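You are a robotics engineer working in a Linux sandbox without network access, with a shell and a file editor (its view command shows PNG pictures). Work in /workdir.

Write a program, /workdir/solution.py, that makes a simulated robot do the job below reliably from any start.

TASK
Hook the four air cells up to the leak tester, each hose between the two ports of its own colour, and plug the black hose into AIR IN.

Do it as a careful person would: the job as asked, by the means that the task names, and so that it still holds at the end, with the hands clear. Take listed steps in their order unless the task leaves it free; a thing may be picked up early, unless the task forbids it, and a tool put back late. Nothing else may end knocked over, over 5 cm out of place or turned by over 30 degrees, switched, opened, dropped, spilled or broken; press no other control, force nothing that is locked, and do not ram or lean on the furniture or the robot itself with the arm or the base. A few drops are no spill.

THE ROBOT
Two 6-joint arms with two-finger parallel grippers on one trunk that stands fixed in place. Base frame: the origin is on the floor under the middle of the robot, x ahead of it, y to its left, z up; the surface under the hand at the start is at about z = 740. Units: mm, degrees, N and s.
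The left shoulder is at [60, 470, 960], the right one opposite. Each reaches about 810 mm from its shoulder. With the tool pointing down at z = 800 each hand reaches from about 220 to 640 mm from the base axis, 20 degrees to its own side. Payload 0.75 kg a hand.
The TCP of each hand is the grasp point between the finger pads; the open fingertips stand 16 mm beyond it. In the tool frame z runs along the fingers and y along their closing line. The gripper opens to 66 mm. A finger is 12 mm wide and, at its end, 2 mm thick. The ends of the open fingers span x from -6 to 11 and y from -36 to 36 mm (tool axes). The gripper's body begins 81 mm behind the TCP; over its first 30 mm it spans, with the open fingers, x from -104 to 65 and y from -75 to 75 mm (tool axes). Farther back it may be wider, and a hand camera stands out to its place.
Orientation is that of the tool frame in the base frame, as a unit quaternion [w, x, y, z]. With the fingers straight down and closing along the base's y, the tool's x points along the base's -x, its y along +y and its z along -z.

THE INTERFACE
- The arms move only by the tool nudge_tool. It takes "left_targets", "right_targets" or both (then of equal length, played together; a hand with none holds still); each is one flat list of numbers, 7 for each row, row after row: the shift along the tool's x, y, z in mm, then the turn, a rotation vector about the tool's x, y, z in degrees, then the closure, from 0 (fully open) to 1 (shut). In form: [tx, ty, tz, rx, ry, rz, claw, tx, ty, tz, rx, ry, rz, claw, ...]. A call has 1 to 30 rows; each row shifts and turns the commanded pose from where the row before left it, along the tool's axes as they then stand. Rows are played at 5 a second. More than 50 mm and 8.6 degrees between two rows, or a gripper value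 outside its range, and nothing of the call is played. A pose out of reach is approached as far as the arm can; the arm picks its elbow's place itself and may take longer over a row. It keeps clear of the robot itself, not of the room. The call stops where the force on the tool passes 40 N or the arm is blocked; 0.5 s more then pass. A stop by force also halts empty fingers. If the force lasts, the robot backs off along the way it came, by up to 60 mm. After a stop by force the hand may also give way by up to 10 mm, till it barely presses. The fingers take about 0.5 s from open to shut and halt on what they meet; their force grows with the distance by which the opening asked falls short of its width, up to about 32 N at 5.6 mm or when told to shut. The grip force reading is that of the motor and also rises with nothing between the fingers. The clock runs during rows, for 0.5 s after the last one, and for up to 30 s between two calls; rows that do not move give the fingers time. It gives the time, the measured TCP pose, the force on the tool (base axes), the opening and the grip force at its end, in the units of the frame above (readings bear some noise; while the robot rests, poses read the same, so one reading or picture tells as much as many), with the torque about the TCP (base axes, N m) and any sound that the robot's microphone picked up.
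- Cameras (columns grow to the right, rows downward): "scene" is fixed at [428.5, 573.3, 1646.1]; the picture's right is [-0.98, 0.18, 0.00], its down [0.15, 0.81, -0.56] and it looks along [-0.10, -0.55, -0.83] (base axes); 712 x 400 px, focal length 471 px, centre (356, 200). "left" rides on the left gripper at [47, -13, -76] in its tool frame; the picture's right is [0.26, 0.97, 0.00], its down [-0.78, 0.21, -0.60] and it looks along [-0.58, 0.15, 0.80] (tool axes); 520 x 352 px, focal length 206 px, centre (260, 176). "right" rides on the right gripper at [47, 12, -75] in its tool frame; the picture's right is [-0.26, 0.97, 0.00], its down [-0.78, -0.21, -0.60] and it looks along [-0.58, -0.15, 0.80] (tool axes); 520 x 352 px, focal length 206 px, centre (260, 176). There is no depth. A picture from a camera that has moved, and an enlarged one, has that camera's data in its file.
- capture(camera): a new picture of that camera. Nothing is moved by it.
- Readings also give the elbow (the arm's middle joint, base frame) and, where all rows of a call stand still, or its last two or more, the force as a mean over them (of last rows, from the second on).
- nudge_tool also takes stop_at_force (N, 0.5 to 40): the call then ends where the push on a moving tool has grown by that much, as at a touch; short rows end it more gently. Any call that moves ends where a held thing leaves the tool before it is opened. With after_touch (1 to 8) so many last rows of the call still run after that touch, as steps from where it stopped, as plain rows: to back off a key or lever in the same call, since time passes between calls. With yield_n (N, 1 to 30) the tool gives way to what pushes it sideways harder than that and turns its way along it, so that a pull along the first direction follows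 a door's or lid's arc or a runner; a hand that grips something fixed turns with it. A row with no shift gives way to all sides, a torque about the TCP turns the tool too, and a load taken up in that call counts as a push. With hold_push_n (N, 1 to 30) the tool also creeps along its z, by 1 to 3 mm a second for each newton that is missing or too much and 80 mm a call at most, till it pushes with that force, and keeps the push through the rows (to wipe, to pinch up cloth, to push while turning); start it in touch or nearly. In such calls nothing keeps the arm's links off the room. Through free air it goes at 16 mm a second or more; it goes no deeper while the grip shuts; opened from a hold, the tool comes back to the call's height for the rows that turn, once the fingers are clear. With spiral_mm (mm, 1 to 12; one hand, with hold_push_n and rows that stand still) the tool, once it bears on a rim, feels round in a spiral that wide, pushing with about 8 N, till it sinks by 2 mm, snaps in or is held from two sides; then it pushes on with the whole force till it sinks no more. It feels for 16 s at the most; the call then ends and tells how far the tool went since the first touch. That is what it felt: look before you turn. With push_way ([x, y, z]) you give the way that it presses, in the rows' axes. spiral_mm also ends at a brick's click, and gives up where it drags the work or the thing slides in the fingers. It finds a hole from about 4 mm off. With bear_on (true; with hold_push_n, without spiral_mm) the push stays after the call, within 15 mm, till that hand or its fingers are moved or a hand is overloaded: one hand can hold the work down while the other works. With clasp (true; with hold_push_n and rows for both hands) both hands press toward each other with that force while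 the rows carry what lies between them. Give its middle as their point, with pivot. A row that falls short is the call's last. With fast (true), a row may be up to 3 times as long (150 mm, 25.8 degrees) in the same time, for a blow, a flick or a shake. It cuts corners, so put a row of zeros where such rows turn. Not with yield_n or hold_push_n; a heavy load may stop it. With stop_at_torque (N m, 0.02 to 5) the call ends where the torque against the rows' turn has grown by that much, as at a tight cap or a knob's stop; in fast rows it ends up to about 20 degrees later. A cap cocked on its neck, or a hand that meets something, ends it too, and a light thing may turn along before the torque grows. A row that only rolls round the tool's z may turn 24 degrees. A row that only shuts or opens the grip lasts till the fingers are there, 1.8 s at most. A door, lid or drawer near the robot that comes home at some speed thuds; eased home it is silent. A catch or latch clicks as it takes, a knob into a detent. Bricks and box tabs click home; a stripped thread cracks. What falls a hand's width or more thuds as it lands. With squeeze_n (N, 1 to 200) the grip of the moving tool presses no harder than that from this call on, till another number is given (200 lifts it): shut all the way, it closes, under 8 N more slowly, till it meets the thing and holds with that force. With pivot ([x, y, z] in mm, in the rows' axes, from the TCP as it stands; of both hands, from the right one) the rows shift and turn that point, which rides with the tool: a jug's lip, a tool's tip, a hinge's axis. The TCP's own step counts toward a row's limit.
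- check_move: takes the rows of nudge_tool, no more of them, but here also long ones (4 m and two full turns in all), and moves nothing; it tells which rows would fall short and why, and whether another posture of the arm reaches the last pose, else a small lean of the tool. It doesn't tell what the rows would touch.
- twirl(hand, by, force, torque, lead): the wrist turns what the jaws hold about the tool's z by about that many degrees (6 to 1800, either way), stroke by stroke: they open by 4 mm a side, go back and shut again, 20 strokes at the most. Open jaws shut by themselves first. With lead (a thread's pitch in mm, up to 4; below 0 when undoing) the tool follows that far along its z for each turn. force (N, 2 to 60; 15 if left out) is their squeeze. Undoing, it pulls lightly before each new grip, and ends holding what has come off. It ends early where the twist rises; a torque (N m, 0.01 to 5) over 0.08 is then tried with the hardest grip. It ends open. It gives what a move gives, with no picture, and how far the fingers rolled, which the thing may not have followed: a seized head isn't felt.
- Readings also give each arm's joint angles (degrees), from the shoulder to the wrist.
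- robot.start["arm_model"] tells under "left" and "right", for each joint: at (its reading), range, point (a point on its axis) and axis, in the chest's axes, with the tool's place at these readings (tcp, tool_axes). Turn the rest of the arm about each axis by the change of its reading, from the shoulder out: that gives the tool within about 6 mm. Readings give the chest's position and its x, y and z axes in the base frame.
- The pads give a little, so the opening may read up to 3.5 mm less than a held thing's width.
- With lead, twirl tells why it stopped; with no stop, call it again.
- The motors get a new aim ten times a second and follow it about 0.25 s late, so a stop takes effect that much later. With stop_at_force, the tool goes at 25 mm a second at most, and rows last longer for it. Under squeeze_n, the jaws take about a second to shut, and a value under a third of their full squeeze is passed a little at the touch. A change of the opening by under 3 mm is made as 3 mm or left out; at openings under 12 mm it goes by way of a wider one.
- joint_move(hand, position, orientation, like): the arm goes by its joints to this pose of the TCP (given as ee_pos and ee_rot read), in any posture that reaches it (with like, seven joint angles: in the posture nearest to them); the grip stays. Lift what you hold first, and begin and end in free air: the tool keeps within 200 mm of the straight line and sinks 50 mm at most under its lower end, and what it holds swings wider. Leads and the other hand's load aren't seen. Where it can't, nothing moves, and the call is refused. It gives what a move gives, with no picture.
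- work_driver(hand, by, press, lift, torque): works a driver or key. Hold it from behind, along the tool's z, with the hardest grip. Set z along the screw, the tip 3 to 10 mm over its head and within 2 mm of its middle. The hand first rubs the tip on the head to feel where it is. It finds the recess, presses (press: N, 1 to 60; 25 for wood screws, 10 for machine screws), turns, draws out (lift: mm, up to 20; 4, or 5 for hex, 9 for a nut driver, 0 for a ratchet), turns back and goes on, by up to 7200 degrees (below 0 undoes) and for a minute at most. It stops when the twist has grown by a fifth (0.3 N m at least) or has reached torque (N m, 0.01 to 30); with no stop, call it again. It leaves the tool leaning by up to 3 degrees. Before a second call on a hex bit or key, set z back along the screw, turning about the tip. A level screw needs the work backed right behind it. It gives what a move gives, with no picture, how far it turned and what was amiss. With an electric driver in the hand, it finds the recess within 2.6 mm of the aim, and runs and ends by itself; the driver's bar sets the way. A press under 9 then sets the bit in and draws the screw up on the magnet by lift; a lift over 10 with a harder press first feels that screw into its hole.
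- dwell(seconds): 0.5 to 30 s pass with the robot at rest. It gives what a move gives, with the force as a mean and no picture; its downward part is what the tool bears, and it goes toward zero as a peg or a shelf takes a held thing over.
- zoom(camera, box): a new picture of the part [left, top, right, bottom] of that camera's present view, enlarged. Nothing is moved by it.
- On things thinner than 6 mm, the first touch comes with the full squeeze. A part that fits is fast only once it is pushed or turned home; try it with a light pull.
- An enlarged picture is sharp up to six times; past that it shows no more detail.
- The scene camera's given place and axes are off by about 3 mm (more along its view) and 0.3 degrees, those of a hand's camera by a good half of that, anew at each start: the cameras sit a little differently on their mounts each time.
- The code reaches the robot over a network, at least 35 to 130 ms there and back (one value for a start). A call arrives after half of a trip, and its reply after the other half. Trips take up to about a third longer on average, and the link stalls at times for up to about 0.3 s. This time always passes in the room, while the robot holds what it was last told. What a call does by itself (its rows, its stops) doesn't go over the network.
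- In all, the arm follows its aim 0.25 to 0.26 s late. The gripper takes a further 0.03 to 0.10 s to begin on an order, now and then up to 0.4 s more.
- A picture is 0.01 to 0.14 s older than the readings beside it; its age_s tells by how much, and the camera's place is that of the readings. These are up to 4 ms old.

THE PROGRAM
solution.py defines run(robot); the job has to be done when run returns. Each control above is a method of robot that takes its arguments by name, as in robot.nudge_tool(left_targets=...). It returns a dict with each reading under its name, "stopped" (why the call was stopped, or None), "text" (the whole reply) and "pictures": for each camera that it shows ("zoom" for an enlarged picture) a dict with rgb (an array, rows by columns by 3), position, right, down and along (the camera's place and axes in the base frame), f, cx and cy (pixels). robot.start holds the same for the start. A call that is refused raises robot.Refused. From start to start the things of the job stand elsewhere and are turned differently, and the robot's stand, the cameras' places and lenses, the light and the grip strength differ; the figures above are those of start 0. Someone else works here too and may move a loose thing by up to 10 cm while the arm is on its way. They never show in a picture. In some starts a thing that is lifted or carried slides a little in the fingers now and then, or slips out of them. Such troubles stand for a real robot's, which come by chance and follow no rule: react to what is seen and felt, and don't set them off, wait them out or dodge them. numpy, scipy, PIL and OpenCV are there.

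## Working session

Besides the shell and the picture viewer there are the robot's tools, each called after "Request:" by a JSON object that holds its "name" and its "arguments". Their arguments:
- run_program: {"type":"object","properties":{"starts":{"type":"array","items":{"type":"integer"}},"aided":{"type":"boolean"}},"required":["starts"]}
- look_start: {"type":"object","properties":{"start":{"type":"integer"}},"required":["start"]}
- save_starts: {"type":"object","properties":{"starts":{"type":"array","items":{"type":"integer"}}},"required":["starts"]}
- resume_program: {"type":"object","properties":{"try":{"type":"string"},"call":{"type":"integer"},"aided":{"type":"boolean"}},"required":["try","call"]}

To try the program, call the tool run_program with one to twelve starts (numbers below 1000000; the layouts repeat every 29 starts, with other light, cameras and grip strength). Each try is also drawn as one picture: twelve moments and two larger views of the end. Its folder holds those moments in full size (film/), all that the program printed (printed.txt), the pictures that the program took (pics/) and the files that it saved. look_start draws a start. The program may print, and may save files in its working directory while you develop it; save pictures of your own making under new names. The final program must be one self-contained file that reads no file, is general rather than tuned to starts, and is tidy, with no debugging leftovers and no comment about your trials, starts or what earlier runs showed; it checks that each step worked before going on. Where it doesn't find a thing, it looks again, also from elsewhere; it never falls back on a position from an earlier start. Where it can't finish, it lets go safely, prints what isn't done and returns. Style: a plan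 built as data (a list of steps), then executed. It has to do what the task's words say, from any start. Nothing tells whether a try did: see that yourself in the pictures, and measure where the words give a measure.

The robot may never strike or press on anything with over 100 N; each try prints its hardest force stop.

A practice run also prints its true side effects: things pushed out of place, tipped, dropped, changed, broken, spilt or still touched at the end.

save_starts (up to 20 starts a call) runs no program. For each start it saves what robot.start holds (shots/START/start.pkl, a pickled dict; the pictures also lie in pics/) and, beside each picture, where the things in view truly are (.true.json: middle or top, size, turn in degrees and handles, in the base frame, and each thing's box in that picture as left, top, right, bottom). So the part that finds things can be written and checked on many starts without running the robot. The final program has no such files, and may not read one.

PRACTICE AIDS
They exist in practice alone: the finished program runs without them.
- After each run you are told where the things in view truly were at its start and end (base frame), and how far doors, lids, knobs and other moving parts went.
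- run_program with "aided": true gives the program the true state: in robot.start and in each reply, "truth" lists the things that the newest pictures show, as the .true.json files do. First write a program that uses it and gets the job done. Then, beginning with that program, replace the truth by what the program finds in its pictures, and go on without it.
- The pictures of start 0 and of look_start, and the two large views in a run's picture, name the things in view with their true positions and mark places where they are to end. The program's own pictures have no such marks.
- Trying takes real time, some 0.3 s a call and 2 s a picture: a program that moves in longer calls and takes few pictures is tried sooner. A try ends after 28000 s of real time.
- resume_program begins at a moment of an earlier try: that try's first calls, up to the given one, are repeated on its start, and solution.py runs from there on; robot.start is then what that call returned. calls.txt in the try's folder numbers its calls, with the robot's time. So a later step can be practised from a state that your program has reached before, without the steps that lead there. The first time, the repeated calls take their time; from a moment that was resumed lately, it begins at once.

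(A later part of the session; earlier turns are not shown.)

```bash
cd /workdir && cat dev/p4_job.py dev/p6_plan.py dev/dbg.py dev/build.py
```

```text
# ---------------------------------------------------------------- the cell

class Cell:
    """The two arms and the two panels: where they are and how to move among them."""
    TRAVEL_HEIGHT = 845.0

    def __init__(self, robot):
        self.robot = robot
        self.arms = {side: Arm(robot, side) for side in ("left", "right")}
        self.panels = make_panels()
        self.tester, self.rack = self.panels
        self.scene = View(robot.start["pictures"]["scene"])
        self.sightings = []
        for arm in self.arms.values():
            arm.jump(arm.rest)

    def arms_for(self, panel):
        return sorted(self.arms.values(), key=lambda arm: arm.side != panel.hand)

    def clearance(self, tool, gap=30):
        """How far the hand at this pose is from the panels and the stand, and its body from the bench."""
        body = tool.apply(HAND_BODY)
        points = np.vstack([body, tool.apply(finger_points(gap))])
        return min(body[:, 2].min() - BENCH - 15, box_distance(points, [STAND]).min(),
                   *[panel.clearance(points).min() for panel in self.panels if panel.pose])

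    def raised(self, arm, q):
        """Joint angles for the same hand turn, high enough to travel and well clear of things."""
        tool = arm.tool(q)
        rise = max(0.0, self.TRAVEL_HEIGHT - tool.p[2])
        poses = [tool.shifted((rise + up) * Z + ahead * X) for up in (0, 40) for ahead in (0, -20, 20, -40, 40, -65)]
        return arm.near(max(poses, key=lambda pose: min(30, self.clearance(pose))), q)

    def travel(self, arm, goal):
        """Moves up, across and down to the goal by a way that is clear."""
        if not self.parked(arm, goal):
            self.park(*[other for other in self.arms.values() if other is not arm])
        start, end = self.raised(arm, arm.q), self.raised(arm, goal)
        hubs = [arm.solve(Pose(np.array([300, arm.sign * y, z]), hand_turn(0, 10))) for y, z in ((150, 930), (300, 930), (200, 1030))]
        for way in [[start, end]] + [[start, hub, end] for hub in hubs]:
            tools = [arm.tool(q) for a, b in zip(way, way[1:]) for q in arm.spread(a, b, 25)]
            if all(self.clearance(tool) > 12 and tool.p[2] > self.TRAVEL_HEIGHT - 35 for tool in tools):
                return arm.move(*way, goal)
        raise Setback("no clear way for the %s arm" % arm.side)

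    def parked(self, arm, q):
        return np.abs(arm.rest - q).max() < 8

    def park(self, *arms):
        for arm in arms:
            if not self.parked(arm, arm.q):
                self.travel(arm, arm.rest)

    def go(self, arm, pose):
        """Brings the tool to a pose: straight if that is near and the way clear, else over the top."""
        goal = arm.solve(pose)
        if goal is None:
            raise Setback("the %s arm does not reach far enough" % arm.side)
        tools = [arm.tool(q) for q in arm.spread(arm.q, goal, 10)]
        least = min(12, self.clearance(arm.tool()) - 1, self.clearance(pose) - 1)
        if len(tools) < 12 and all(self.clearance(tool) > least for tool in tools):
            arm.move(goal, stride=25)
        else:
            self.travel(arm, goal)

    def look_at(self, panel, point, radius, yaw=0.0, tilts=(15, 0, -15), distances=(200, 260)):
        """A picture of a place before a panel, from the first hand pose that has a clear sight of it."""
        yaw = np.clip((yaw + 110) % 180 - 110 if abs(yaw) > 110 else yaw, -100, 100)
        for arm, share, tilt, lean, distance in itertools.product(
                self.arms_for(panel), (1, 0.5, 0), tilts, (0, 15, -15, 30, -30), distances):
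            pose = arm.gaze(point, hand_turn(yaw * share, tilt, lean), distance)
            if self.clearance(pose) > 20 and (pose @ arm.mount).p[0] < panel.pose.p[0] - 35:
                goal = arm.solve(pose)
                if goal is not None and abs(goal[3]) < 110:
                    self.go(arm, pose)
                    return arm.look(around(point, radius))
        raise Setback("no hand gets near enough to look")

    def overview(self, panel, wider=0.0):
        """The scene camera's picture of the bench before a panel."""
        self.park(*self.arms.values())
        corners = panel.pose.apply([(x, y, BENCH - PORT_HEIGHT) for x in (-BENCH_DEPTH - 45, 20)
                                    for y in (panel.reach[0] - wider, panel.reach[1] + wider)])
        return View(self.robot.zoom(camera="scene", box=box_round(self.scene, corners))["pictures"]["zoom"])

    def on_bench(self, points, overhang):
        """Whether points lie on the free part of the bench before the panels, or this far beyond its edge."""
        x, y, _ = self.tester.pose.local(points).T
        clear = np.minimum(*[panel.clearance(points) for panel in self.panels])
        return (x > -BENCH_DEPTH - overhang) & (x < 80) & (np.abs(y + 220) < 620) & (clear > -8)

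    def survey(self, panel):
        """Finds a panel and calibrates its arm on the ports."""
        arm = self.arms[panel.hand]
        self.park(*self.arms.values())
        middle = 100 if panel is self.tester else self.tester.pose.p[1] - 350
        for x, y, tilt in ((310, 0, 42), (360, 0, 42), (330, 70, 48), (330, -70, 48), (260, 0, 35)):
            self.travel(arm, arm.solve(Pose(np.array([x, middle + y, 970]), hand_turn(0, tilt, 10 * arm.sign))))
            view = arm.look()
            keep("survey", view)  #DBG
            if find_panel(view, panel):
                break
        else:
            raise Setback("the %s's ports were not found" % panel.name)
        self.sight(arm, view, panel)
        stations = self.stations(arm, panel)
        while stations:
            self.travel(arm, stations.pop(np.linalg.norm(np.array(stations) - arm.q, axis=1).argmin()))
            ports = self.ports_in_sight(arm, arm.q, panel)
            if ports:
                self.sight(arm, arm.look(np.vstack([around(port, 26) for port in ports])), panel)

    def ports_in_sight(self, arm, q, panel):
        """The coloured ports that the hand camera would see clear of the fingers and not too aslant."""
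        lens = arm.lens(q)
        ports = np.array([panel.port(colour).p for colour in COLOURS])
        pixels = lens.project(ports)
        facing = unit(ports - lens.pose.p) @ panel.pose.R[:, 0] > 0.5
        return list(ports[facing & ((pixels > 16) & (pixels < [504, 105])).all(1)])

    def stations(self, arm, panel):
        """Postures, as unlike as may be, from which the hand camera sees the ports."""
        options = []
        for yaw, tilt, lean, distance, y in itertools.product(
                (-25, 0, 25), (20, 35, 50), (-30, 0, 30), (165, 240), (-panel.pitch, panel.pitch / 2)):
            pose = arm.gaze(panel.pose.apply(y * Y), hand_turn(yaw, tilt, lean), distance)
            q = arm.solve(pose)
            if q is not None and pose.p[2] > 812 and abs(q[3]) < 110 and self.clearance(pose, FULL_GAP) > 35:
                if len(self.ports_in_sight(arm, q, panel)) >= 3:
                    options.append(q)
        chosen = [arm.q]
        for _ in range(min(7, len(options))):
            chosen.append(max(options, key=lambda q: np.linalg.norm(np.array(chosen) - q, axis=1).min()))
        return chosen[1:]

    def sight(self, arm, view, panel):
        """Looks for the panel's ports in a picture and calibrates on them."""
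        discs = {}
        for colour in COLOURS:
            port = panel.port(colour)
            blobs = [view.pose.p + view.rays(blob) * view.pose.local(port.p)[2] for blob in round_blobs(view, colour)]
            guess = min(blobs, key=lambda blob: np.linalg.norm(blob - port.p), default=None)
            if guess is not None and np.linalg.norm(guess - port.p) < 60:
                discs[colour] = fit_disc(view, colour, Pose(guess, port.R), 3)
        keep("cal", view, marks=[d.p for d in discs.values() if d])  #DBG
        self.learn(arm, view, panel, discs)

    def learn(self, arm, view, panel, discs):
        """Adds measured ports to the calibration."""
        found = [(arm, view, panel, colour, view.pose.local(disc.p)) for colour, disc in discs.items() if disc]
        self.sightings += found
        if found:
            calibrate(list(self.arms.values()), [p for p in self.panels if p.pose], self.sightings)
        dbg("cal", arm.side, len(found), arm.offsets, arm.mount_error[:3], panel.pose.p, yaw_of(panel.pose.R[:, 0]), "res", np.array([np.linalg.norm(np.cross(unit(s[4]), view.pose.local(panel.port(s[3]).p))) for s in found]))  #DBG
        trace("state", [(a.offsets, a.mount_error) for a in self.arms.values()], [(p.pose.p, p.pose.R, p.slots) for p in self.panels if p.pose], [(s[0].side, s[1].joints, s[2].name, s[3], s[4]) for s in found])  #DBG


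# ------------------------------------------------------------------ the job

def survey(cell, panel):
    cell.survey(panel)


def bring_in(cell, end):
    """Draws an end back that hangs over the bench's edge, where it might take its hose down."""
    for _ in range(3):
        plug, _ = locate(cell, end)
        if plug and end.panel.pose.local(plug.p)[0] > -BENCH_DEPTH:
            return
        drag_clear(cell, end, plug)


def connect(cell, end):
    """Brings a hose's end into its port, by way of a handier place on the bench if need be."""
    if end.offered and seat(cell, end):
        return
    for _ in range(4):
        plug, others = locate(cell, end)
        missed = [grasp for grasp, place in end.misses if plug and np.linalg.norm(place - plug.p) < 20]
        direct = plugging_grasp(cell, end, plug, missed) if plug and len(missed) < 2 else None
        grasp = direct or (moving_grasp(cell, end, plug, (0, 12, 20, 28, 35, 42), missed) if plug and len(missed) < 3 else None)
        if grasp is None:
            drag_clear(cell, end, plug)
            continue
        arm = grasp.arm
        dbg("GRASP", arm.side, grasp.tilt, grasp.lean, grasp.flip, "direct" if direct else "move", "ease", grasp.ease(cell, plug))  #DBG
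        end.misses.append((grasp, plug.p))
        plug = line_up(cell, grasp, end, plug)
        held = grasp.held(plug, pinch(grasp, plug, 2 * PLUG_RADIUS))
        if not holds_plug(arm):
            raise Setback("%s is not in the fingers" % end)
        try:
            if direct and insert(cell, arm, end, held):
                end.panel.plugged.add(end.colour)
        finally:
            if holds_plug(arm):
                lay_down(cell, arm, end, held, plug, others)
        if direct:
            if not seat(cell, end):
                raise Setback("%s is not in its port" % end)
            return
    raise Setback("%s could not be laid ready" % end)


def seat(cell, end):
    """Tells whether the end's port holds its plug. One that stands out, or was not heard to snap, is pushed home."""
    for pushes in range(4):
        out = standing_out(cell, end)
        if out is not None and (out < 3 and end.done or out < 1.5 and pushes > 1):
            end.panel.plugged.add(end.colour)
            return True
        end.panel.plugged.discard(end.colour)
        if out is None:
            return False
        if press_in(cell, end, max(out, 0)):
            end.panel.plugged.add(end.colour)
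    raise Setback("%s does not go home" % end)


def secure(cell, end):
    """Looks once more at an end, and connects it anew if it has come out."""
    end.offered = True
    connect(cell, end)


def withdraw(cell):
    """Lets go of anything that is still held, just over the bench, and parks both arms."""
    for arm in cell.arms.values():
        try:
            if arm.claw == 1:
                tool = arm.tool()
                low = tool.shifted((BENCH + 22 - tool.p[2]) * Z)
                if arm.gap > 3 and cell.clearance(low) > 5:
                    arm.slide(low, free=False)
                let_go(arm, 40 * Z)
            cell.park(arm)
        except Setback:
            arm.jump(cell.raised(arm, arm.q))
            arm.jump(arm.rest)


@dataclass
class Step:
    stage: int
    action: callable
    subject: object
    tries: int


def make_plan(cell):
    """The steps of the job. Ends that others would bury go first, the rest so that no hose crosses a free port."""
    hoses, overhanging = [], []
    for panel in cell.panels:
        view = cell.overview(panel)
        ends = [End(panel, colour) for colour in COLOURS]
        depths = {end: -panel.pose.local(plug.p)[0] for end in ends for plug in loose_plugs(cell, view, end, 0.5)[:1]}
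        overhanging += [end for end in ends if depths.get(end, np.inf) > BENCH_DEPTH]
        hoses += sorted(ends, key=lambda end: (depths.get(end, np.inf) > 95,
                                               panel.slots[end.colour] * cell.arms[panel.hand].sign))
    supply = End(cell.tester, "black")
    return [*[Step(1, bring_in, end, 3) for end in overhanging],
            *[Step(2, connect, end, 6) for end in hoses],
            *[Step(3, secure, end, 4) for end in reversed(hoses)],
            Step(4, connect, supply, 8),
            *[Step(5, secure, end, 4) for end in (*hoses, supply) if end.panel is cell.tester]]


def execute(cell, plan):
    """Carries out the steps. One that fails is tried again, by turns at once and at the end of its stage.

    Gives the last setback of each subject that was given up.
    """
    given_up = {}
    while plan:
        step = plan.pop(0)
        dbg("=====", step.action.__name__, step.subject, step.tries, "t", max(a.reply["time"] for a in cell.arms.values()))  #DBG
        try:
            step.action(cell, step.subject)
            given_up.pop(step.subject, None)
        except (Setback, cell.robot.Refused) as setback:
            dbg("SETBACK", setback)  #DBG
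            withdraw(cell)
            step.tries -= 1
            if step.tries == 0:
                given_up[step.subject] = setback
            else:
                plan.insert(0 if step.tries % 2 else sum(other.stage <= step.stage for other in plan), step)
    return given_up


def run(robot):
  try:  #DBG
    cell = Cell(robot)
    given_up = execute(cell, [Step(0, survey, panel, 3) for panel in cell.panels])
    if given_up:
        print("Not done: no hose is plugged in.")
    else:
        given_up = execute(cell, make_plan(cell))
    withdraw(cell)
    for subject, setback in given_up.items():
        print("Not done: %s (%s)." % (subject, setback))
    print("time", max(a.reply["time"] for a in cell.arms.values()))  #DBG
  finally: dump()  #DBG

import pickle, time
TRACE = []
np.set_printoptions(suppress=True, linewidth=200, precision=2)
def trace(*a):
    TRACE.append(tuple(x.copy() if isinstance(x, np.ndarray) else ({k: v for k, v in x.items() if k != 'pictures'} if isinstance(x, dict) else x) for x in a))
LOGF = []
def dbg(*a):
    if not LOGF: LOGF.append(open('dbg.txt', 'w'))
    print(*[('%.2f' % x if isinstance(x, (float, np.floating)) else x) for x in a], file=LOGF[0], flush=True)
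NPIC = [0]
def keep(tag, view, colour=None, plugs=(), marks=(), **more):
    NPIC[0] += 1
    im = view.rgb.astype(np.uint8).copy()
    for plug in plugs:
        if plug is None: continue
        pts, _ = plug_outline(view, plug)
        for p in view.project(plug.apply(np.vstack([pts, PLUG_TIP * X]))): cv2.circle(im, tuple(int(round(np.clip(a, -9e3, 9e3))) for a in p), 1, (255, 0, 255), -1)
    for m in marks: cv2.circle(im, tuple(int(round(np.clip(a, -9e3, 9e3))) for a in view.project(m)), 1, (0, 255, 255), -1)
    cv2.imwrite('v%03d_%s.jpg' % (NPIC[0], tag), im[..., ::-1])
    pk = lambda q: None if q is None else (q.p, q.R)
    TRACE.append(('view', NPIC[0], tag, dict(rgb=view.rgb.astype(np.uint8), f=view.f, centre=view.centre, pose=pk(view.pose), tool=pk(view.tool), joints=view.joints, colour=colour, plugs=[pk(q) for q in plugs], **{k: pk(v) if isinstance(v, Pose) else v for k, v in more.items()})))
    dbg('  pic', NPIC[0], tag)
def dump():
    pickle.dump(TRACE, open('trace.pkl', 'wb'))
import sys,re
final='final' in sys.argv
job=[a for a in sys.argv[1:] if a.endswith('.py')] or ['p4_job.py','p5_plug.py','p6_plan.py']
parts=['p1_geo.py','p2_vis.py','p3_arm.py']+job
s=''.join(open('/workdir/dev/'+p).read() for p in parts)
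if final: s=''.join(l for l in s.splitlines(True) if not l.rstrip().endswith('#DBG'))
else: s+=open('/workdir/dev/dbg.py').read()
compile(s,'solution.py','exec'); open('/workdir/solution.py','w').write(s); open('/workdir/tmp/sol.py','w').write(s)
```

```bash
cd /workdir && cat dev/p1_geo.py dev/p2_vis.py
```

```text
"""Hooks four air cells up to a leak tester and plugs the air supply in.

The arms are first calibrated against the rows of ports. Each plug is then
found with the scene camera, measured with the hand camera, picked up with the
hand tilted forward, measured again in the fingers and pushed into its port.
Lengths are in mm, angles in degrees, forces in N.
"""
import functools
import itertools
from dataclasses import dataclass, field

import cv2
import numpy as np
from scipy.optimize import least_squares
from scipy.spatial import cKDTree
from scipy.spatial.transform import Rotation

X, Y, Z = np.eye(3)
COLOURS = ("red", "yellow", "green", "blue")
BENCH = 740.0               # height of the bench top
PORT_HEIGHT = 785.0
DISC_RADIUS = 13.5          # the coloured ring round a port
REGULATOR_OUTLET = np.array([-8.0, 248.0, -25.0])      # in the tester's frame
BENCH_DEPTH = 255.0         # from the tester's face to the bench's front edge

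# A plug's frame lies in the middle of its body, x toward the nipple.
PLUG_RADIUS = 8.0
PLUG_FACE = 13.0
PLUG_TIP = 26.3
PLUG_TAIL = -23.0
HOSE_RADIUS = 3.0
PLUG_PROFILE = ((13, 8), (-13, 8), (-17, 4.5), (-23, 4), (13, 3), (24, 3), (25.5, 2.2), (26.3, 0.9))

FULL_GAP = 66.0
TAKING_GAP = 25.0
ARM_LENGTH = 610.0          # from the shoulder to the wrist joint
WRIST = 200.0               # from the TCP back to the wrist joint
FINGER_END = 16.0           # the fingertips beyond the TCP
FINGER_HALF_WIDTH = 6.0
STAND = ((-500, -900, 0), (176, 900, 866))      # the robot's own body
TILT = 40.0                 # the hand's tilt from the vertical when it plugs in


class Setback(Exception):
    """An attempt did not work out; the step may be tried again."""


# ---------------------------------------------------------------- geometry

def unit(v):
    return v / np.linalg.norm(v, axis=-1, keepdims=True)


def turn(vector):
    """The rotation matrix of a rotation vector in degrees."""
    return cv2.Rodrigues(np.radians(np.asarray(vector, float)))[0]


def turn_vector(matrix):
    return Rotation.from_matrix(matrix).as_rotvec(degrees=True)


def angle_between(a, b):
    return np.degrees(np.arccos(np.clip(unit(a) @ unit(b), -1, 1)))


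@dataclass(eq=False)
class Pose:
    p: np.ndarray
    R: np.ndarray

    def __matmul__(self, other):
        return Pose(self.p + self.R @ other.p, self.R @ other.R)

    def inverse(self):
        return Pose(-self.p @ self.R, self.R.T)

    def apply(self, points):
        return np.asarray(points) @ self.R.T + self.p

    def local(self, points):
        return (np.asarray(points) - self.p) @ self.R

    def shifted(self, vector):
        return Pose(self.p + vector, self.R)

    def varied(self, six):
        """Shifted and turned along its own axes."""
        return self @ Pose(np.asarray(six[:3], float), turn(six[3:]))


def level_frame(point, axis):
    """A frame with x along the axis and y level."""
    axis = unit(axis)
    side = unit(np.cross(Z, axis) + 1e-9 * Y)
    return Pose(np.asarray(point, float), np.column_stack([axis, side, np.cross(axis, side)]))


def heading(yaw):
    return turn(yaw * Z) @ X


def yaw_of(axis):
    return np.degrees(np.arctan2(axis[1], axis[0]))


def hand_turn(yaw, tilt, lean=0.0):
    """Fingers down, tilted toward the heading yaw, then leant about that heading."""
    return turn(yaw * Z) @ turn(lean * X) @ turn((180 - tilt) * Y)


def box_points(xs, ys, zs, pitch=14.0):
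    """Points spread over the surface of a box."""
    axes = [np.linspace(a, b, int(np.ceil((b - a) / pitch)) + 1) for a, b in (xs, ys, zs)]
    grid = np.array(list(itertools.product(*axes)))
    return grid[((grid == grid.min(0)) | (grid == grid.max(0))).any(1)]


HAND_BODY = np.vstack([
    box_points((-22, 22), (-77, 77), (-100, -72)),       # finger rail
    box_points((-62, 28), (-27, 27), (-131, -96)),       # motor
    box_points((-112, -62), (-27, 27), (-135, -92)),     # bracket
    box_points((38, 63), (-23, 23), (-95, -74)),         # camera
    box_points((-24, 24), (-36, 36), (-170, -131), 20),  # wrist
    box_points((-40, 40), (-40, 40), (-240, -170), 27)])


def finger_section(z):
    """Half the width and the thickness of a finger at this place along the tool."""
    return (np.interp(-z, [-FINGER_END, 47, 58], [FINGER_HALF_WIDTH, 27, 20]),
            np.interp(-z, [-FINGER_END, 45], [2, 21]))


@functools.lru_cache
def finger_points(gap):
    """Points on the edges of both fingers, in the tool frame."""
    zs = np.r_[np.arange(FINGER_END, -8, -3), np.arange(-8, -73, -8)]
    return np.array([(x * w, side * (gap / 2 + d), z) for z, w, depth in zip(zs, *finger_section(zs))
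                     for x in (-1, 0, 1) for side in (-1, 1) for d in (0, depth)])


def box_distance(points, boxes):
    """How far each point is from the nearest box; negative inside one."""
    low, high = np.array(boxes, float).transpose(1, 0, 2)
    outside = np.maximum(low - points[:, None], points[:, None] - high)
    return (np.linalg.norm(np.maximum(outside, 0), axis=2) + np.minimum(outside.max(2), 0)).min(1)


def around(point, radius):
    return point + radius * np.vstack([np.eye(3), -np.eye(3)])


@dataclass(eq=False)
class Panel:
    """A fixed row of ports. Its frame lies amid the row, x into the face, z up."""
    name: str
    hand: str
    pitch: float
    count: int
    reach: tuple            # the stretch of bench along it where its plugs are first looked for
    blocks: tuple           # solid boxes that belong to it, as (low corner, high corner)
    pose: Pose = None
    slots: dict = field(default_factory=dict)
    plugged: set = field(default_factory=set)

    def __str__(self):
        return "the " + self.name

    def port(self, colour):
        return Pose(self.pose.apply(self.slots[colour] * Y), self.pose.R)

    def clearance(self, points):
        plugs = [((-38, self.slots[c] - 8, -8), (0, self.slots[c] + 8, 8)) for c in self.plugged]
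        return box_distance(self.pose.local(points), [*self.blocks, *plugs])


def make_panels():
    tester = Panel("tester", "left", 58.0, 5, (-190, 260), (
        ((0, -147, -99), (135, 147, 95)),       # case
        ((-5, -140, 25), (0, 140, 72)),          # gauges
        ((-5, 218, -99), (75, 285, 70))))        # pressure regulator
    rack = Panel("rack", "right", 84.0, 4, (-400, 170), (
        ((0, -167, -99), (70, 167, 20)),         # manifold
        ((28, -175, 20), (70, 175, 210))))       # cells and their plate
    return tester, rack


# ------------------------------------------------------------------ vision

class View:
    """A picture with the pose and lens of its camera."""

    def __init__(self, picture):
        self.rgb = picture["rgb"].astype(np.float32)
        self.linear = (self.rgb / 255) ** 2.2
        self.size = np.array(self.rgb.shape[1::-1])
        self.f = picture["f"]
        self.centre = np.array([picture["cx"], picture["cy"]]) - 0.5
        axes = np.column_stack([picture["right"], picture["down"], picture["along"]])
        self.pose = Pose(np.array(picture["position"], float), Rotation.from_matrix(axes).as_matrix())
        self.joints = None
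        self.tool = None
        self._tints = {}

    def project(self, points):
        local = self.pose.local(points)
        return local[..., :2] / np.maximum(local[..., 2:], 1) * self.f + self.centre

    def rays(self, pixels):
        flat = (np.asarray(pixels, float) - self.centre) / self.f
        return np.concatenate([flat, np.ones_like(flat[..., :1])], -1) @ self.pose.R.T

    def on_level(self, pixels, height):
        rays = self.rays(pixels)
        return self.pose.p + rays * (height - self.pose.p[2]) / np.minimum(rays[..., 2:], -1e-3)

    def scale(self, points):
        """Pixels per mm at these points."""
        return self.f / np.maximum(self.pose.local(points)[..., 2], 1)

    def shows(self, pixels, margin=0):
        return ((pixels >= margin) & (pixels <= self.size - 1 - margin)).all(-1)

    def tint(self, colour):
        """How much each pixel looks like the colour: about 1 on it, 0 off it."""
        if colour not in self._tints:
            r, g, b = cv2.split(cv2.GaussianBlur(self.rgb, (0, 0), 0.8))
            top = np.maximum(np.maximum(r, g), b) + 12
            if colour == "black":
                bright = cv2.dilate(cv2.blur(top, (9, 9)), np.ones((61, 61), np.uint8))
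                tint = (np.log(cv2.blur(bright, (31, 31)) / top) - 0.25) / 0.85
                tint *= np.clip(2.5 - 5 * (top - 12 - np.minimum(np.minimum(r, g), b)) / top, 0, 1)
            elif colour == "red":
                tint = (r - np.maximum(g, b)) / top / 0.55
            elif colour == "yellow":
                tint = (np.minimum(r, g) - b) / top / 0.55
            elif colour == "green":
                tint = (g - np.maximum(r, b)) / top / 0.3
            else:
                tint = ((b - r) / top - 0.3) / 0.35 * np.clip(8 * (b - g) / top, 0, 1)
            self._tints[colour] = np.clip(tint, 0, 1).astype(np.float32)
        return self._tints[colour]


def sample(image, pixels):
    pixels = np.asarray(pixels, np.float32)
    flat = pixels.reshape(-1, pixels.shape[-2], 2)
    values = cv2.remap(image, flat, None, cv2.INTER_LINEAR, borderMode=cv2.BORDER_REPLICATE)
    return values.reshape(pixels.shape[:-1] + image.shape[2:])


def find_edges(view, colour, pixels, normals, reach):
    """How far out along each normal the colour ends, and whether it does."""
    steps = np.arange(-reach - 1, reach + 1.1, 0.5)
    tint = sample(view.tint(colour), pixels[:, None] + normals[:, None] * steps[:, None])
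    fall = tint[:, :-4] - tint[:, 4:]
    best = (fall * (1 - 0.4 * (steps[2:-2] / reach) ** 2)).argmax(1)
    offsets = steps[2:-2][best]
    found = fall[np.arange(len(best)), best] > 0.13
    steps = np.arange(-3, 3.1, 0.25)
    across = pixels[:, None] + normals[:, None] * (offsets[:, None] + steps)[..., None]
    light = sample(view.linear, across)
    inner, outer = light[:, :3].mean(1, keepdims=True), light[:, -3:].mean(1, keepdims=True)
    share = ((light - outer) * (inner - outer)).sum(2) / (((inner - outer) ** 2).sum(2) + 1e-7)
    offsets = offsets + steps[0] - 0.125 + 0.25 * np.clip(share, -0.2, 1.2).sum(1)
    return offsets, found & view.shows(across).all(1)


def round_blobs(view, colour):
    """The middles of the elliptic patches of a colour."""
    mask = (view.tint(colour) > 0.6).astype(np.uint8)
    blobs = []
    for outline in cv2.findContours(mask, cv2.RETR_EXTERNAL, cv2.CHAIN_APPROX_NONE)[0]:
        area = cv2.contourArea(outline)
        if area > 25 and len(outline) >= 8:
            middle, (short, long), _ = cv2.fitEllipse(outline)
            if abs(np.pi * short * long / 4 / area - 1) < 0.1 and short > 0.3 * long:
                radius = (long + 1) / 2 / view.scale(view.on_level(middle, PORT_HEIGHT))
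                if 0.7 < radius / DISC_RADIUS < 1.6:
                    blobs.append(np.array(middle))
    return blobs


def find_panel(view, panel):
    """Looks for the panel's row of four coloured ports; sets its pose and slots."""
    rows = []
    for pixels in itertools.product(*[round_blobs(view, colour) for colour in COLOURS]):
        pixels = np.array(pixels)
        points = view.on_level(pixels, PORT_HEIGHT)
        order = np.argsort(-points[:, 1])
        steps = -np.diff(points[order], axis=0)
        crooked = np.linalg.svd(pixels - pixels.mean(0))[1][1]
        uneven = np.abs(np.linalg.norm(steps, axis=1) / panel.pitch - 1).max()
        if crooked < 2.5 and uneven < 0.22 and angle_between(steps.sum(0), Y) < 30:
            rows.append((crooked + 10 * uneven, points[order], [COLOURS[i] for i in order]))
    if not rows:
        return False
    _, points, names = min(rows, key=lambda row: row[0])
    if panel.count > len(names):        # AIR IN is the tester's leftmost port
        names, points = ["black"] + names, np.vstack([2 * points[0] - points[1], points])
    panel.slots = {name: ((panel.count - 1) / 2 - i) * panel.pitch for i, name in enumerate(names)}
    panel.pose = level_frame(np.mean(points, 0), np.cross(points[0] - points[-1], Z))
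    return True


def fit_disc(view, colour, port, slack):
    """Where a port truly is, from the rim of its disc; None if too little of it shows."""
    angles = np.linspace(0, 2 * np.pi, 60, endpoint=False)
    ring = DISC_RADIUS * np.column_stack([0 * angles, np.cos(angles), np.sin(angles)])
    shift = np.zeros(3)
    for reach in (max(3.0, slack * view.scale(port.p)), 3.0, 2.0):
        pixels = view.project(port.apply(ring + shift))
        tangents = np.roll(pixels, -1, 0) - np.roll(pixels, 1, 0)
        normals = unit(tangents[:, ::-1] * [1, -1] + 1e-9)
        normals *= np.sign(((pixels - pixels.mean(0)) * normals).sum())
        offsets, found = find_edges(view, colour, pixels, normals, reach)
        if found.sum() < 24:
            return None
        edges = pixels + normals * offsets[:, None]

        def misfit(s):
            gaps = ((view.project(port.apply(ring + s)) - edges) * normals).sum(1)
            return np.r_[gaps[found], s[0] * 0.8]

        fit = least_squares(misfit, shift, loss="cauchy", f_scale=reach / 6)
        shift = fit.x
    agree = np.abs(fit.fun[:-1]) < 0.7
    if agree.sum() < 30 or np.linalg.svd(normals[found][agree])[1][1] < 2.8:
        return None
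    return Pose(port.apply(shift), port.R)


PLUG_VERTICES = np.array([(s, r * np.cos(a), r * np.sin(a)) for s, r in PLUG_PROFILE
                          for a in np.radians(np.arange(0, 360, 30))])
PLUG_PARTS = (np.arange(0, 36), np.arange(24, 48), np.arange(48, 96))   # body, boot, nipple


def plug_outline(view, plug):
    """Points on the outline of a plug's body and boot (plug frame), with their normals."""
    pixels = view.project(plug.apply(PLUG_VERTICES)).astype(np.float32)
    hulls = [part[cv2.convexHull(pixels[part], returnPoints=False)[:, 0]] for part in PLUG_PARTS]
    hose = cv2.convexHull(view.project(plug.apply(np.vstack([
        PLUG_VERTICES[48:60] + (PLUG_TAIL - PLUG_FACE) * X,
        PLUG_VERTICES[36:48] - 12 * X]))).astype(np.float32))
    spacing = max(1.5, 0.7 * view.scale(plug.p))
    points, normals = [], []
    for hull in hulls[:2]:
        covers = [pixels[other] for other in hulls if other is not hull] + [hose]
        for i, j in zip(hull, np.roll(hull, -1)):
            edge = pixels[j] - pixels[i]
            count = int(np.linalg.norm(edge) / spacing + 0.5)
            normal = unit(edge[::-1] * [1, -1] + 1e-9)
            normal *= np.sign(normal @ (pixels[i] - pixels[hull].mean(0)))
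            for t in (np.arange(count) + 0.5) / max(count, 1):
                probe = tuple(map(float, pixels[i] + t * edge + 2 * normal))
                if all(cv2.pointPolygonTest(cover, probe, False) < 0 for cover in covers):
                    points.append(PLUG_VERTICES[i] * (1 - t) + PLUG_VERTICES[j] * t)
                    normals.append(normal)
    return np.array(points).reshape(-1, 3), np.array(normals).reshape(-1, 2)


def fit_plug(view, colour, plug, prior, reaches, hidden=None):
    """Fits the plug's outline to the picture. Gives its pose and the share of it that agrees.

    prior(pose) lists how far a pose is from what is expected, in standard deviations;
    reaches are the search widths in mm; hidden(points) marks points that cannot be seen.
    """
    agreement = 0.0
    scale = view.scale(plug.p)
    for reach in reaches:
        points, normals = plug_outline(view, plug)
        if hidden is not None:
            keep = ~hidden(plug.apply(points))
            points, normals = points[keep], normals[keep]
        if len(points) < 12:
            return plug, 0.0
        pixels = view.project(plug.apply(points))
        offsets, found = find_edges(view, colour, pixels, normals, max(2.0, reach * scale))
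        if found.sum() < 10:
            return plug, 0.0
        edges = pixels + normals * offsets[:, None]
        noise = max(0.4, 0.06 * scale, 0.25 * reach * scale)

        def gaps(pose):
            return ((view.project(pose.apply(points)) - edges) * normals).sum(1)[found]

        def misfit(six):
            pose = plug.varied(six)
            softened = gaps(pose) / noise
            return np.r_[0.6 * np.sign(softened) * np.sqrt(np.log1p(softened ** 2)), prior(pose), six[3] / 12]

        plug = plug.varied(least_squares(misfit, np.zeros(6), x_scale=[1, 1, 1, 5, 3, 3], max_nfev=12).x)
        agreement = (np.abs(gaps(plug)) < max(0.8, 0.25 * scale)).sum() / len(points)
    return plug, agreement


def lying_prior(height_sd, pitch_sd):
    return lambda pose: [(pose.p[2] - BENCH - PLUG_RADIUS) / height_sd, np.degrees(pose.R[2, 0]) / pitch_sd]


def plug_likeness(view, colour, middles, axes):
    """For each middle and axis: how well the colour forms a plug with a hose behind it."""
    sights = unit(middles - view.pose.p)
    sides = unit(np.cross(axes, sights))
    slant = np.abs((axes * sights).sum(1))
    bulge = (PLUG_RADIUS * slant / np.sqrt(1.02 - slant ** 2))[:, None]

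    def look(spots, stretch=0):
        along, across = np.array(spots, float).T
        points = (middles[:, None] + (along + stretch * bulge)[..., None] * axes[:, None]
                  + across[:, None] * sides[:, None])
        return sample(view.tint(colour), view.project(points))

    body = look([(s, t) for s in (-11, -6, 0, 6, 11) for t in (-5.5, 0, 5.5)] + [(-16, 0), (-21, 0)]).mean(1)
    flanks = look([(s, t) for s in (-12, -4, 4, 12) for t in (-11.5, 11.5)]).mean(1)
    ahead = look([(16, -6), (16, 6), (21, -7), (21, 7), (31, 0), (36, 0), (36, -4), (36, 4)], 1).mean(1)
    neck = look([(-21, -8), (-21, 8)], -0.7).mean(1)
    hose = np.mean([look([(s, t * (s + 18) / 12) for t in range(-4, 5)]).max(1) for s in (-30, -37, -44)], 0)
    return body - 0.6 * flanks - 0.4 * ahead - 0.2 * neck + 0.25 * (hose - 1)


def find_plugs(view, colour, allowed, height_sd):
    """The plugs of a colour that lie on the bench where allowed(points) holds, the likeliest first."""
    rows, columns = np.indices(view.rgb.shape[:2])
    points = view.on_level(np.dstack([columns, rows]), BENCH + PLUG_RADIUS)
    mask = cv2.morphologyEx((view.tint(colour) > 0.5).astype(np.uint8), cv2.MORPH_CLOSE, np.ones((3, 3), np.uint8))
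    thickness = cv2.distanceTransform(mask, cv2.DIST_L2, 5) / view.scale(points)
    ridge = (thickness > 3.8) & (thickness < 14) & (thickness > 0.9 * cv2.dilate(thickness, np.ones((9, 9), np.uint8)))
    spots = points[ridge][np.argsort(np.abs(thickness[ridge] - PLUG_RADIUS - 1))]
    spots = spots[allowed(spots)]
    shifts = np.array([(x, y, 0) for x in np.arange(-9, 10, 1.5) for y in np.arange(-9, 10, 1.5)])
    axes = np.array([heading(yaw) for yaw in range(0, 360, 10)])
    plugs = []
    for _ in range(14):
        if len(spots) == 0:
            break
        middles, ways = np.repeat(spots[0] + shifts, len(axes), 0), np.tile(axes, (len(shifts), 1))
        likeness = plug_likeness(view, colour, middles, ways)
        best = likeness.argmax()
        spots = spots[np.linalg.norm(spots - spots[0], axis=1) > 12]
        if likeness[best] > 0.3:
            plug, agreement = fit_plug(view, colour, level_frame(middles[best], ways[best]),
                                       lying_prior(height_sd, 6), (3, 2, 1, 0.6))
            plugs.append((likeness[best] + agreement, plug))
    kept = []
    for merit, plug in sorted(plugs, key=lambda entry: -entry[0]):
        if merit > 0.95 and all(np.linalg.norm(plug.p - other.p) > 15 for _, other in kept):
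            kept.append((merit, plug))
    return [plug for _, plug in kept]


def find_stretches(view, colour, allowed):
    """Frames along the stretches of a hose that lie straight on the bench where allowed(points) holds."""
    points = view.on_level(np.argwhere(view.tint(colour) > 0.4)[:, ::-1], BENCH + HOSE_RADIUS)
    points = points[allowed(points)]
    stretches = []
    for seed in points[np.unique(np.round(points / 10), axis=0, return_index=True)[1]]:
        near = points[np.linalg.norm(points - seed, axis=1) < 16]
        if len(near) > 15:
            spreads, axes = np.linalg.eigh(np.cov(near.T))
            if spreads[2] > 7 ** 2 and spreads[1] < 3.2 ** 2:
                stretches.append(level_frame(near.mean(0), axes[:, 2]))
    return stretches


def among_fingers(view, gap, beyond):
    """A test for points that a finger hides or, within beyond mm, stands behind."""
    def test(points):
        ends = view.tool.local(points)
        sights = unit(ends - view.tool.local(view.pose.p))
        x, y, z = (ends[:, None] + np.arange(-60.0, beyond, 1.0)[:, None] * sights[:, None]).transpose(2, 0, 1)
        width, depth = finger_section(z)
        outward = np.abs(y) - gap / 2
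        return ((z < FINGER_END + 1) & (np.abs(x) < width + 1) & (outward > -0.7) & (outward < depth + 1)).any(1)
    return test
```

```bash
cd /workdir && cat tmp/lg.sh tmp/st.py tmp/ed.py; ls runs | tail -20; python3 tmp/st.py 018 | cut -c1-220
```

```text
#!/bin/bash
# lg.sh run from to
sed -n "$2,$3p" /workdir/runs/$1/dbg.txt | grep -v "^cal\|^above\|^lifted\|^align -[63]\|^resync" | sed 's/(the readings.*one//; s/  */ /g; s/ False$//' | awk '/^ pic/{p=p" "$2; next} {print $0 (p?"  #"p:""); p=""}' | cut -c1-140
import sys,glob,re
for d in sorted(glob.glob('/workdir/runs/%s_*'%sys.argv[1]),key=lambda d:int(d.split('start')[-1])):
    try: L=open(d+'/dbg.txt').read().splitlines()
    except FileNotFoundError: continue
    c=lambda p:sum(l.startswith(p) for l in L)
    print(d.split('/')[-1],'grasps',c('GRASP'),'lay',c('lay'),'drag',c('DRAG'),'ports',c('port '),'pecks',c('align -10'),'snaps',sum(l.startswith('push') and l.endswith('True') for l in L),'stops',c('STOP'),'astray',c('ASTRAY'),'maxF',max([float(l.split()[1]) for l in L if l.startswith('push')]+[0]))
    for i,l in enumerate(L):
        if l.startswith(('SETBACK','STOP','ASTRAY')): print('     ',i+1,re.sub(r'\(the readings.*one','',l).replace("hose's plug for the ",'')[:120])
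def sub(f,a,b,n=1):
    s=open('/workdir/dev/'+f).read(); assert s.count(a)>=1,(f,a); open('/workdir/dev/'+f,'w').write(s.replace(a,b,n))
def cut(f,a,b,new):
    s=open('/workdir/dev/'+f).read(); i=s.index(a); j=s.index(b,i) if b else len(s); open('/workdir/dev/'+f,'w').write(s[:i]+new+s[j:])
015_start0
015_start1
015_start11
015_start14
015_start16
015_start24
016_start1
017_start1
018_start10
018_start11
018_start13
018_start14
018_start15
018_start16
018_start2
018_start24
018_start3
018_start4
018_start5
018_start7
018_start2 grasps 11 lay 3 drag 3 ports 10 pecks 10 snaps 9 stops 5 astray 0 maxF 38.5
      115 STOP stopped in row 1 (right hand): the force on the tool passed its limit at 40 N  [] [436.83  -2.67 793.21]
      118 STOP stopped in row 3 (right hand): the force on the tool passed its limit at 40 N  [] [432.51  -3.01 796.82]
      120 SETBACK the right arm was held up
      121 STOP stopped in row 3 (right hand): the force on the tool passed its limit at 40 N  [] [434.43  -0.94 790.29]
      139 STOP stopped in row 1 (left hand): the arm was blocked; the commanded pose is now the measured one [] [446.23   2.27 795
      216 STOP stopped in row 4 (left hand): the force on the tool passed its limit at 40 N  [] [408.13  22.66 798.53]
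      218 SETBACK the left arm was held up
018_start3 grasps 11 lay 2 drag 0 ports 9 pecks 11 snaps 9 stops 1 astray 0 maxF 35.0
      97 STOP stopped in row 1 (left hand): the force on the tool passed its limit at 40 N  [] [547.49  55.65 794.89]
018_start4 grasps 12 lay 3 drag 0 ports 9 pecks 9 snaps 9 stops 0 astray 0 maxF 28.0
018_start5 grasps 10 lay 1 drag 0 ports 9 pecks 9 snaps 9 stops 0 astray 0 maxF 35.0
018_start7 grasps 14 lay 6 drag 0 ports 21 pecks 54 snaps 9 stops 4 astray 0 maxF 38.5
      227 SETBACK the blue tester did not go in
      400 SETBACK the blue tester did not go in
      612 SETBACK the green tester did not go in
      651 STOP stopped in row 2 (left hand): the force on the tool passed its limit at 40 N  [] [499.29  -1.02 795.97]
      654 STOP stopped in row 3 (left hand): the force on the tool passed its limit at 40 N  [] [491.73  -3.05 808.29]
      656 SETBACK the left arm was held up
      886 STOP stopped in row 1 (left hand): the arm was blocked; the commanded pose is now the measured one [] [498.79  -0.73 797
      904 STOP stopped in row 1 (left hand): the arm was blocked; the commanded pose is now the measured one [] [499.83  -1.11 794
018_start10 grasps 13 lay 3 drag 1 ports 10 pecks 9 snaps 9 stops 2 astray 0 maxF 35.0
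      98 SETBACK the red tester is not in the fingers
      219 STOP stopped in row 1 (left hand): the force on the tool passed its limit at 40 N  [] [428.85  36.   794.91]
      224 STOP stopped in row 1 (left hand): the force on the tool passed its limit at 40 N  [] [433.34  36.42 795.69]
      283 SETBACK the red rack sits badly in the fingers
018_start11 grasps 12 lay 2 drag 0 ports 11 pecks 10 snaps 9 stops 3 astray 0 maxF 35.0
      138 STOP stopped in row 1 (right hand): the force on the tool passed its limit at 40 N  [] [472.42  29.83 792.57]
      143 STOP stopped in row 1 (right hand): the arm was blocked; the commanded pose is now the measured one [] [472.71  28.73 79
      146 SETBACK the right arm was held up
      217 STOP stopped in row 1 (left hand): the force on the tool passed its limit at 40 N  [] [468.94  93.05 795.21]
      376 SETBACK the green rack is not in the fingers
018_start13 grasps 11 lay 2 drag 0 ports 9 pecks 9 snaps 9 stops 2 astray 0 maxF 38.5
      120 STOP stopped in row 1 (left hand): the force on the tool passed its limit at 40 N  [] [443.6   -5.93 794.66]
      123 STOP stopped in row 2 (left hand): the force on the tool passed its limit at 40 N  [] [444.73  -6.02 794.68]
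018_start14 grasps 10 lay 1 drag 0 ports 9 pecks 9 snaps 9 stops 0 astray 0 maxF 28.0
018_start15 grasps 12 lay 2 drag 0 ports 16 pecks 33 snaps 9 stops 1 astray 0 maxF 24.5
      184 STOP stopped in row 1 (right hand): the held thing left the tool; the commanded pose is now the measured one [] [533.48 
      191 SETBACK the blue tester is not in its port
      370 SETBACK the blue tester did not go in
018_start16 grasps 10 lay 1 drag 0 ports 9 pecks 9 snaps 9 stops 0 astray 0 maxF 24.5
018_start24 grasps 13 lay 2 drag 1 ports 9 pecks 9 snaps 9 stops 16 astray 0 maxF 38.5
      66 SETBACK the green tester is not in the fingers
      81 SETBACK the green tester is not in the fingers
      163 STOP stopped in row 1 (left hand): the force on the tool passed its limit at 40 N  [] [444.58  -2.55 793.56]
      397 STOP stopped in row 1 (left hand): the force on the tool passed its limit at 40 N  [] [443.11  53.21 796.13]
      402 STOP stopped in row 1 (left hand): the force on the tool passed its limit at 40 N  [] [443.09  53.19 796.03]
      417 STOP stopped in row 1 (left hand): the force on the tool passed its limit at 40 N  [] [442.17  53.88 793.17]
      421 STOP stopped in row 1 (left hand): the force on the tool passed its limit at 40 N  [] [443.24  54.27 793.74]
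      436 STOP stopped in row 1 (left hand): the force on the tool passed its limit at 40 N  [] [447.39  54.23 791.89]
      440 STOP stopped in row 1 (left hand): the force on the tool passed its limit at 40 N  [] [449.17  54.24 792.57]
      456 STOP stopped in row 1 (left hand): the force on the tool passed its limit at 40 N  [] [447.48  53.8  800.82]
      459 STOP stopped in row 2 (left hand): the force on the tool passed its limit at 40 N  [] [447.79  54.   800.74]
      474 STOP stopped in row 1 (left hand): the force on the tool passed its limit at 40 N  [] [443.18  53.22 797.17]
      478 STOP stopped in row 1 (left hand): the force on the tool passed its limit at 40 N  [] [443.56  53.38 797.49]
      481 SETBACK the green tester does not go home
      496 STOP stopped in row 1 (left hand): the force on the tool passed its limit at 40 N  [] [444.3   53.46 798.86]
      500 STOP stopped in row 1 (left hand): the force on the tool passed its limit at 40 N  [] [444.78  53.51 798.77]
      514 STOP stopped in row 1 (left hand): the held thing left the tool; the commanded pose is now the measured one [] [458.16  
      532 STOP stopped in row 1 (left hand): the force on the tool passed its limit at 40 N  [] [445.29  56.17 803.37]
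      536 SETBACK the green tester does not go home
      550 STOP stopped in row 1 (left hand): the force on the tool passed its limit at 40 N  [] [450.67  58.09 799.92]
```

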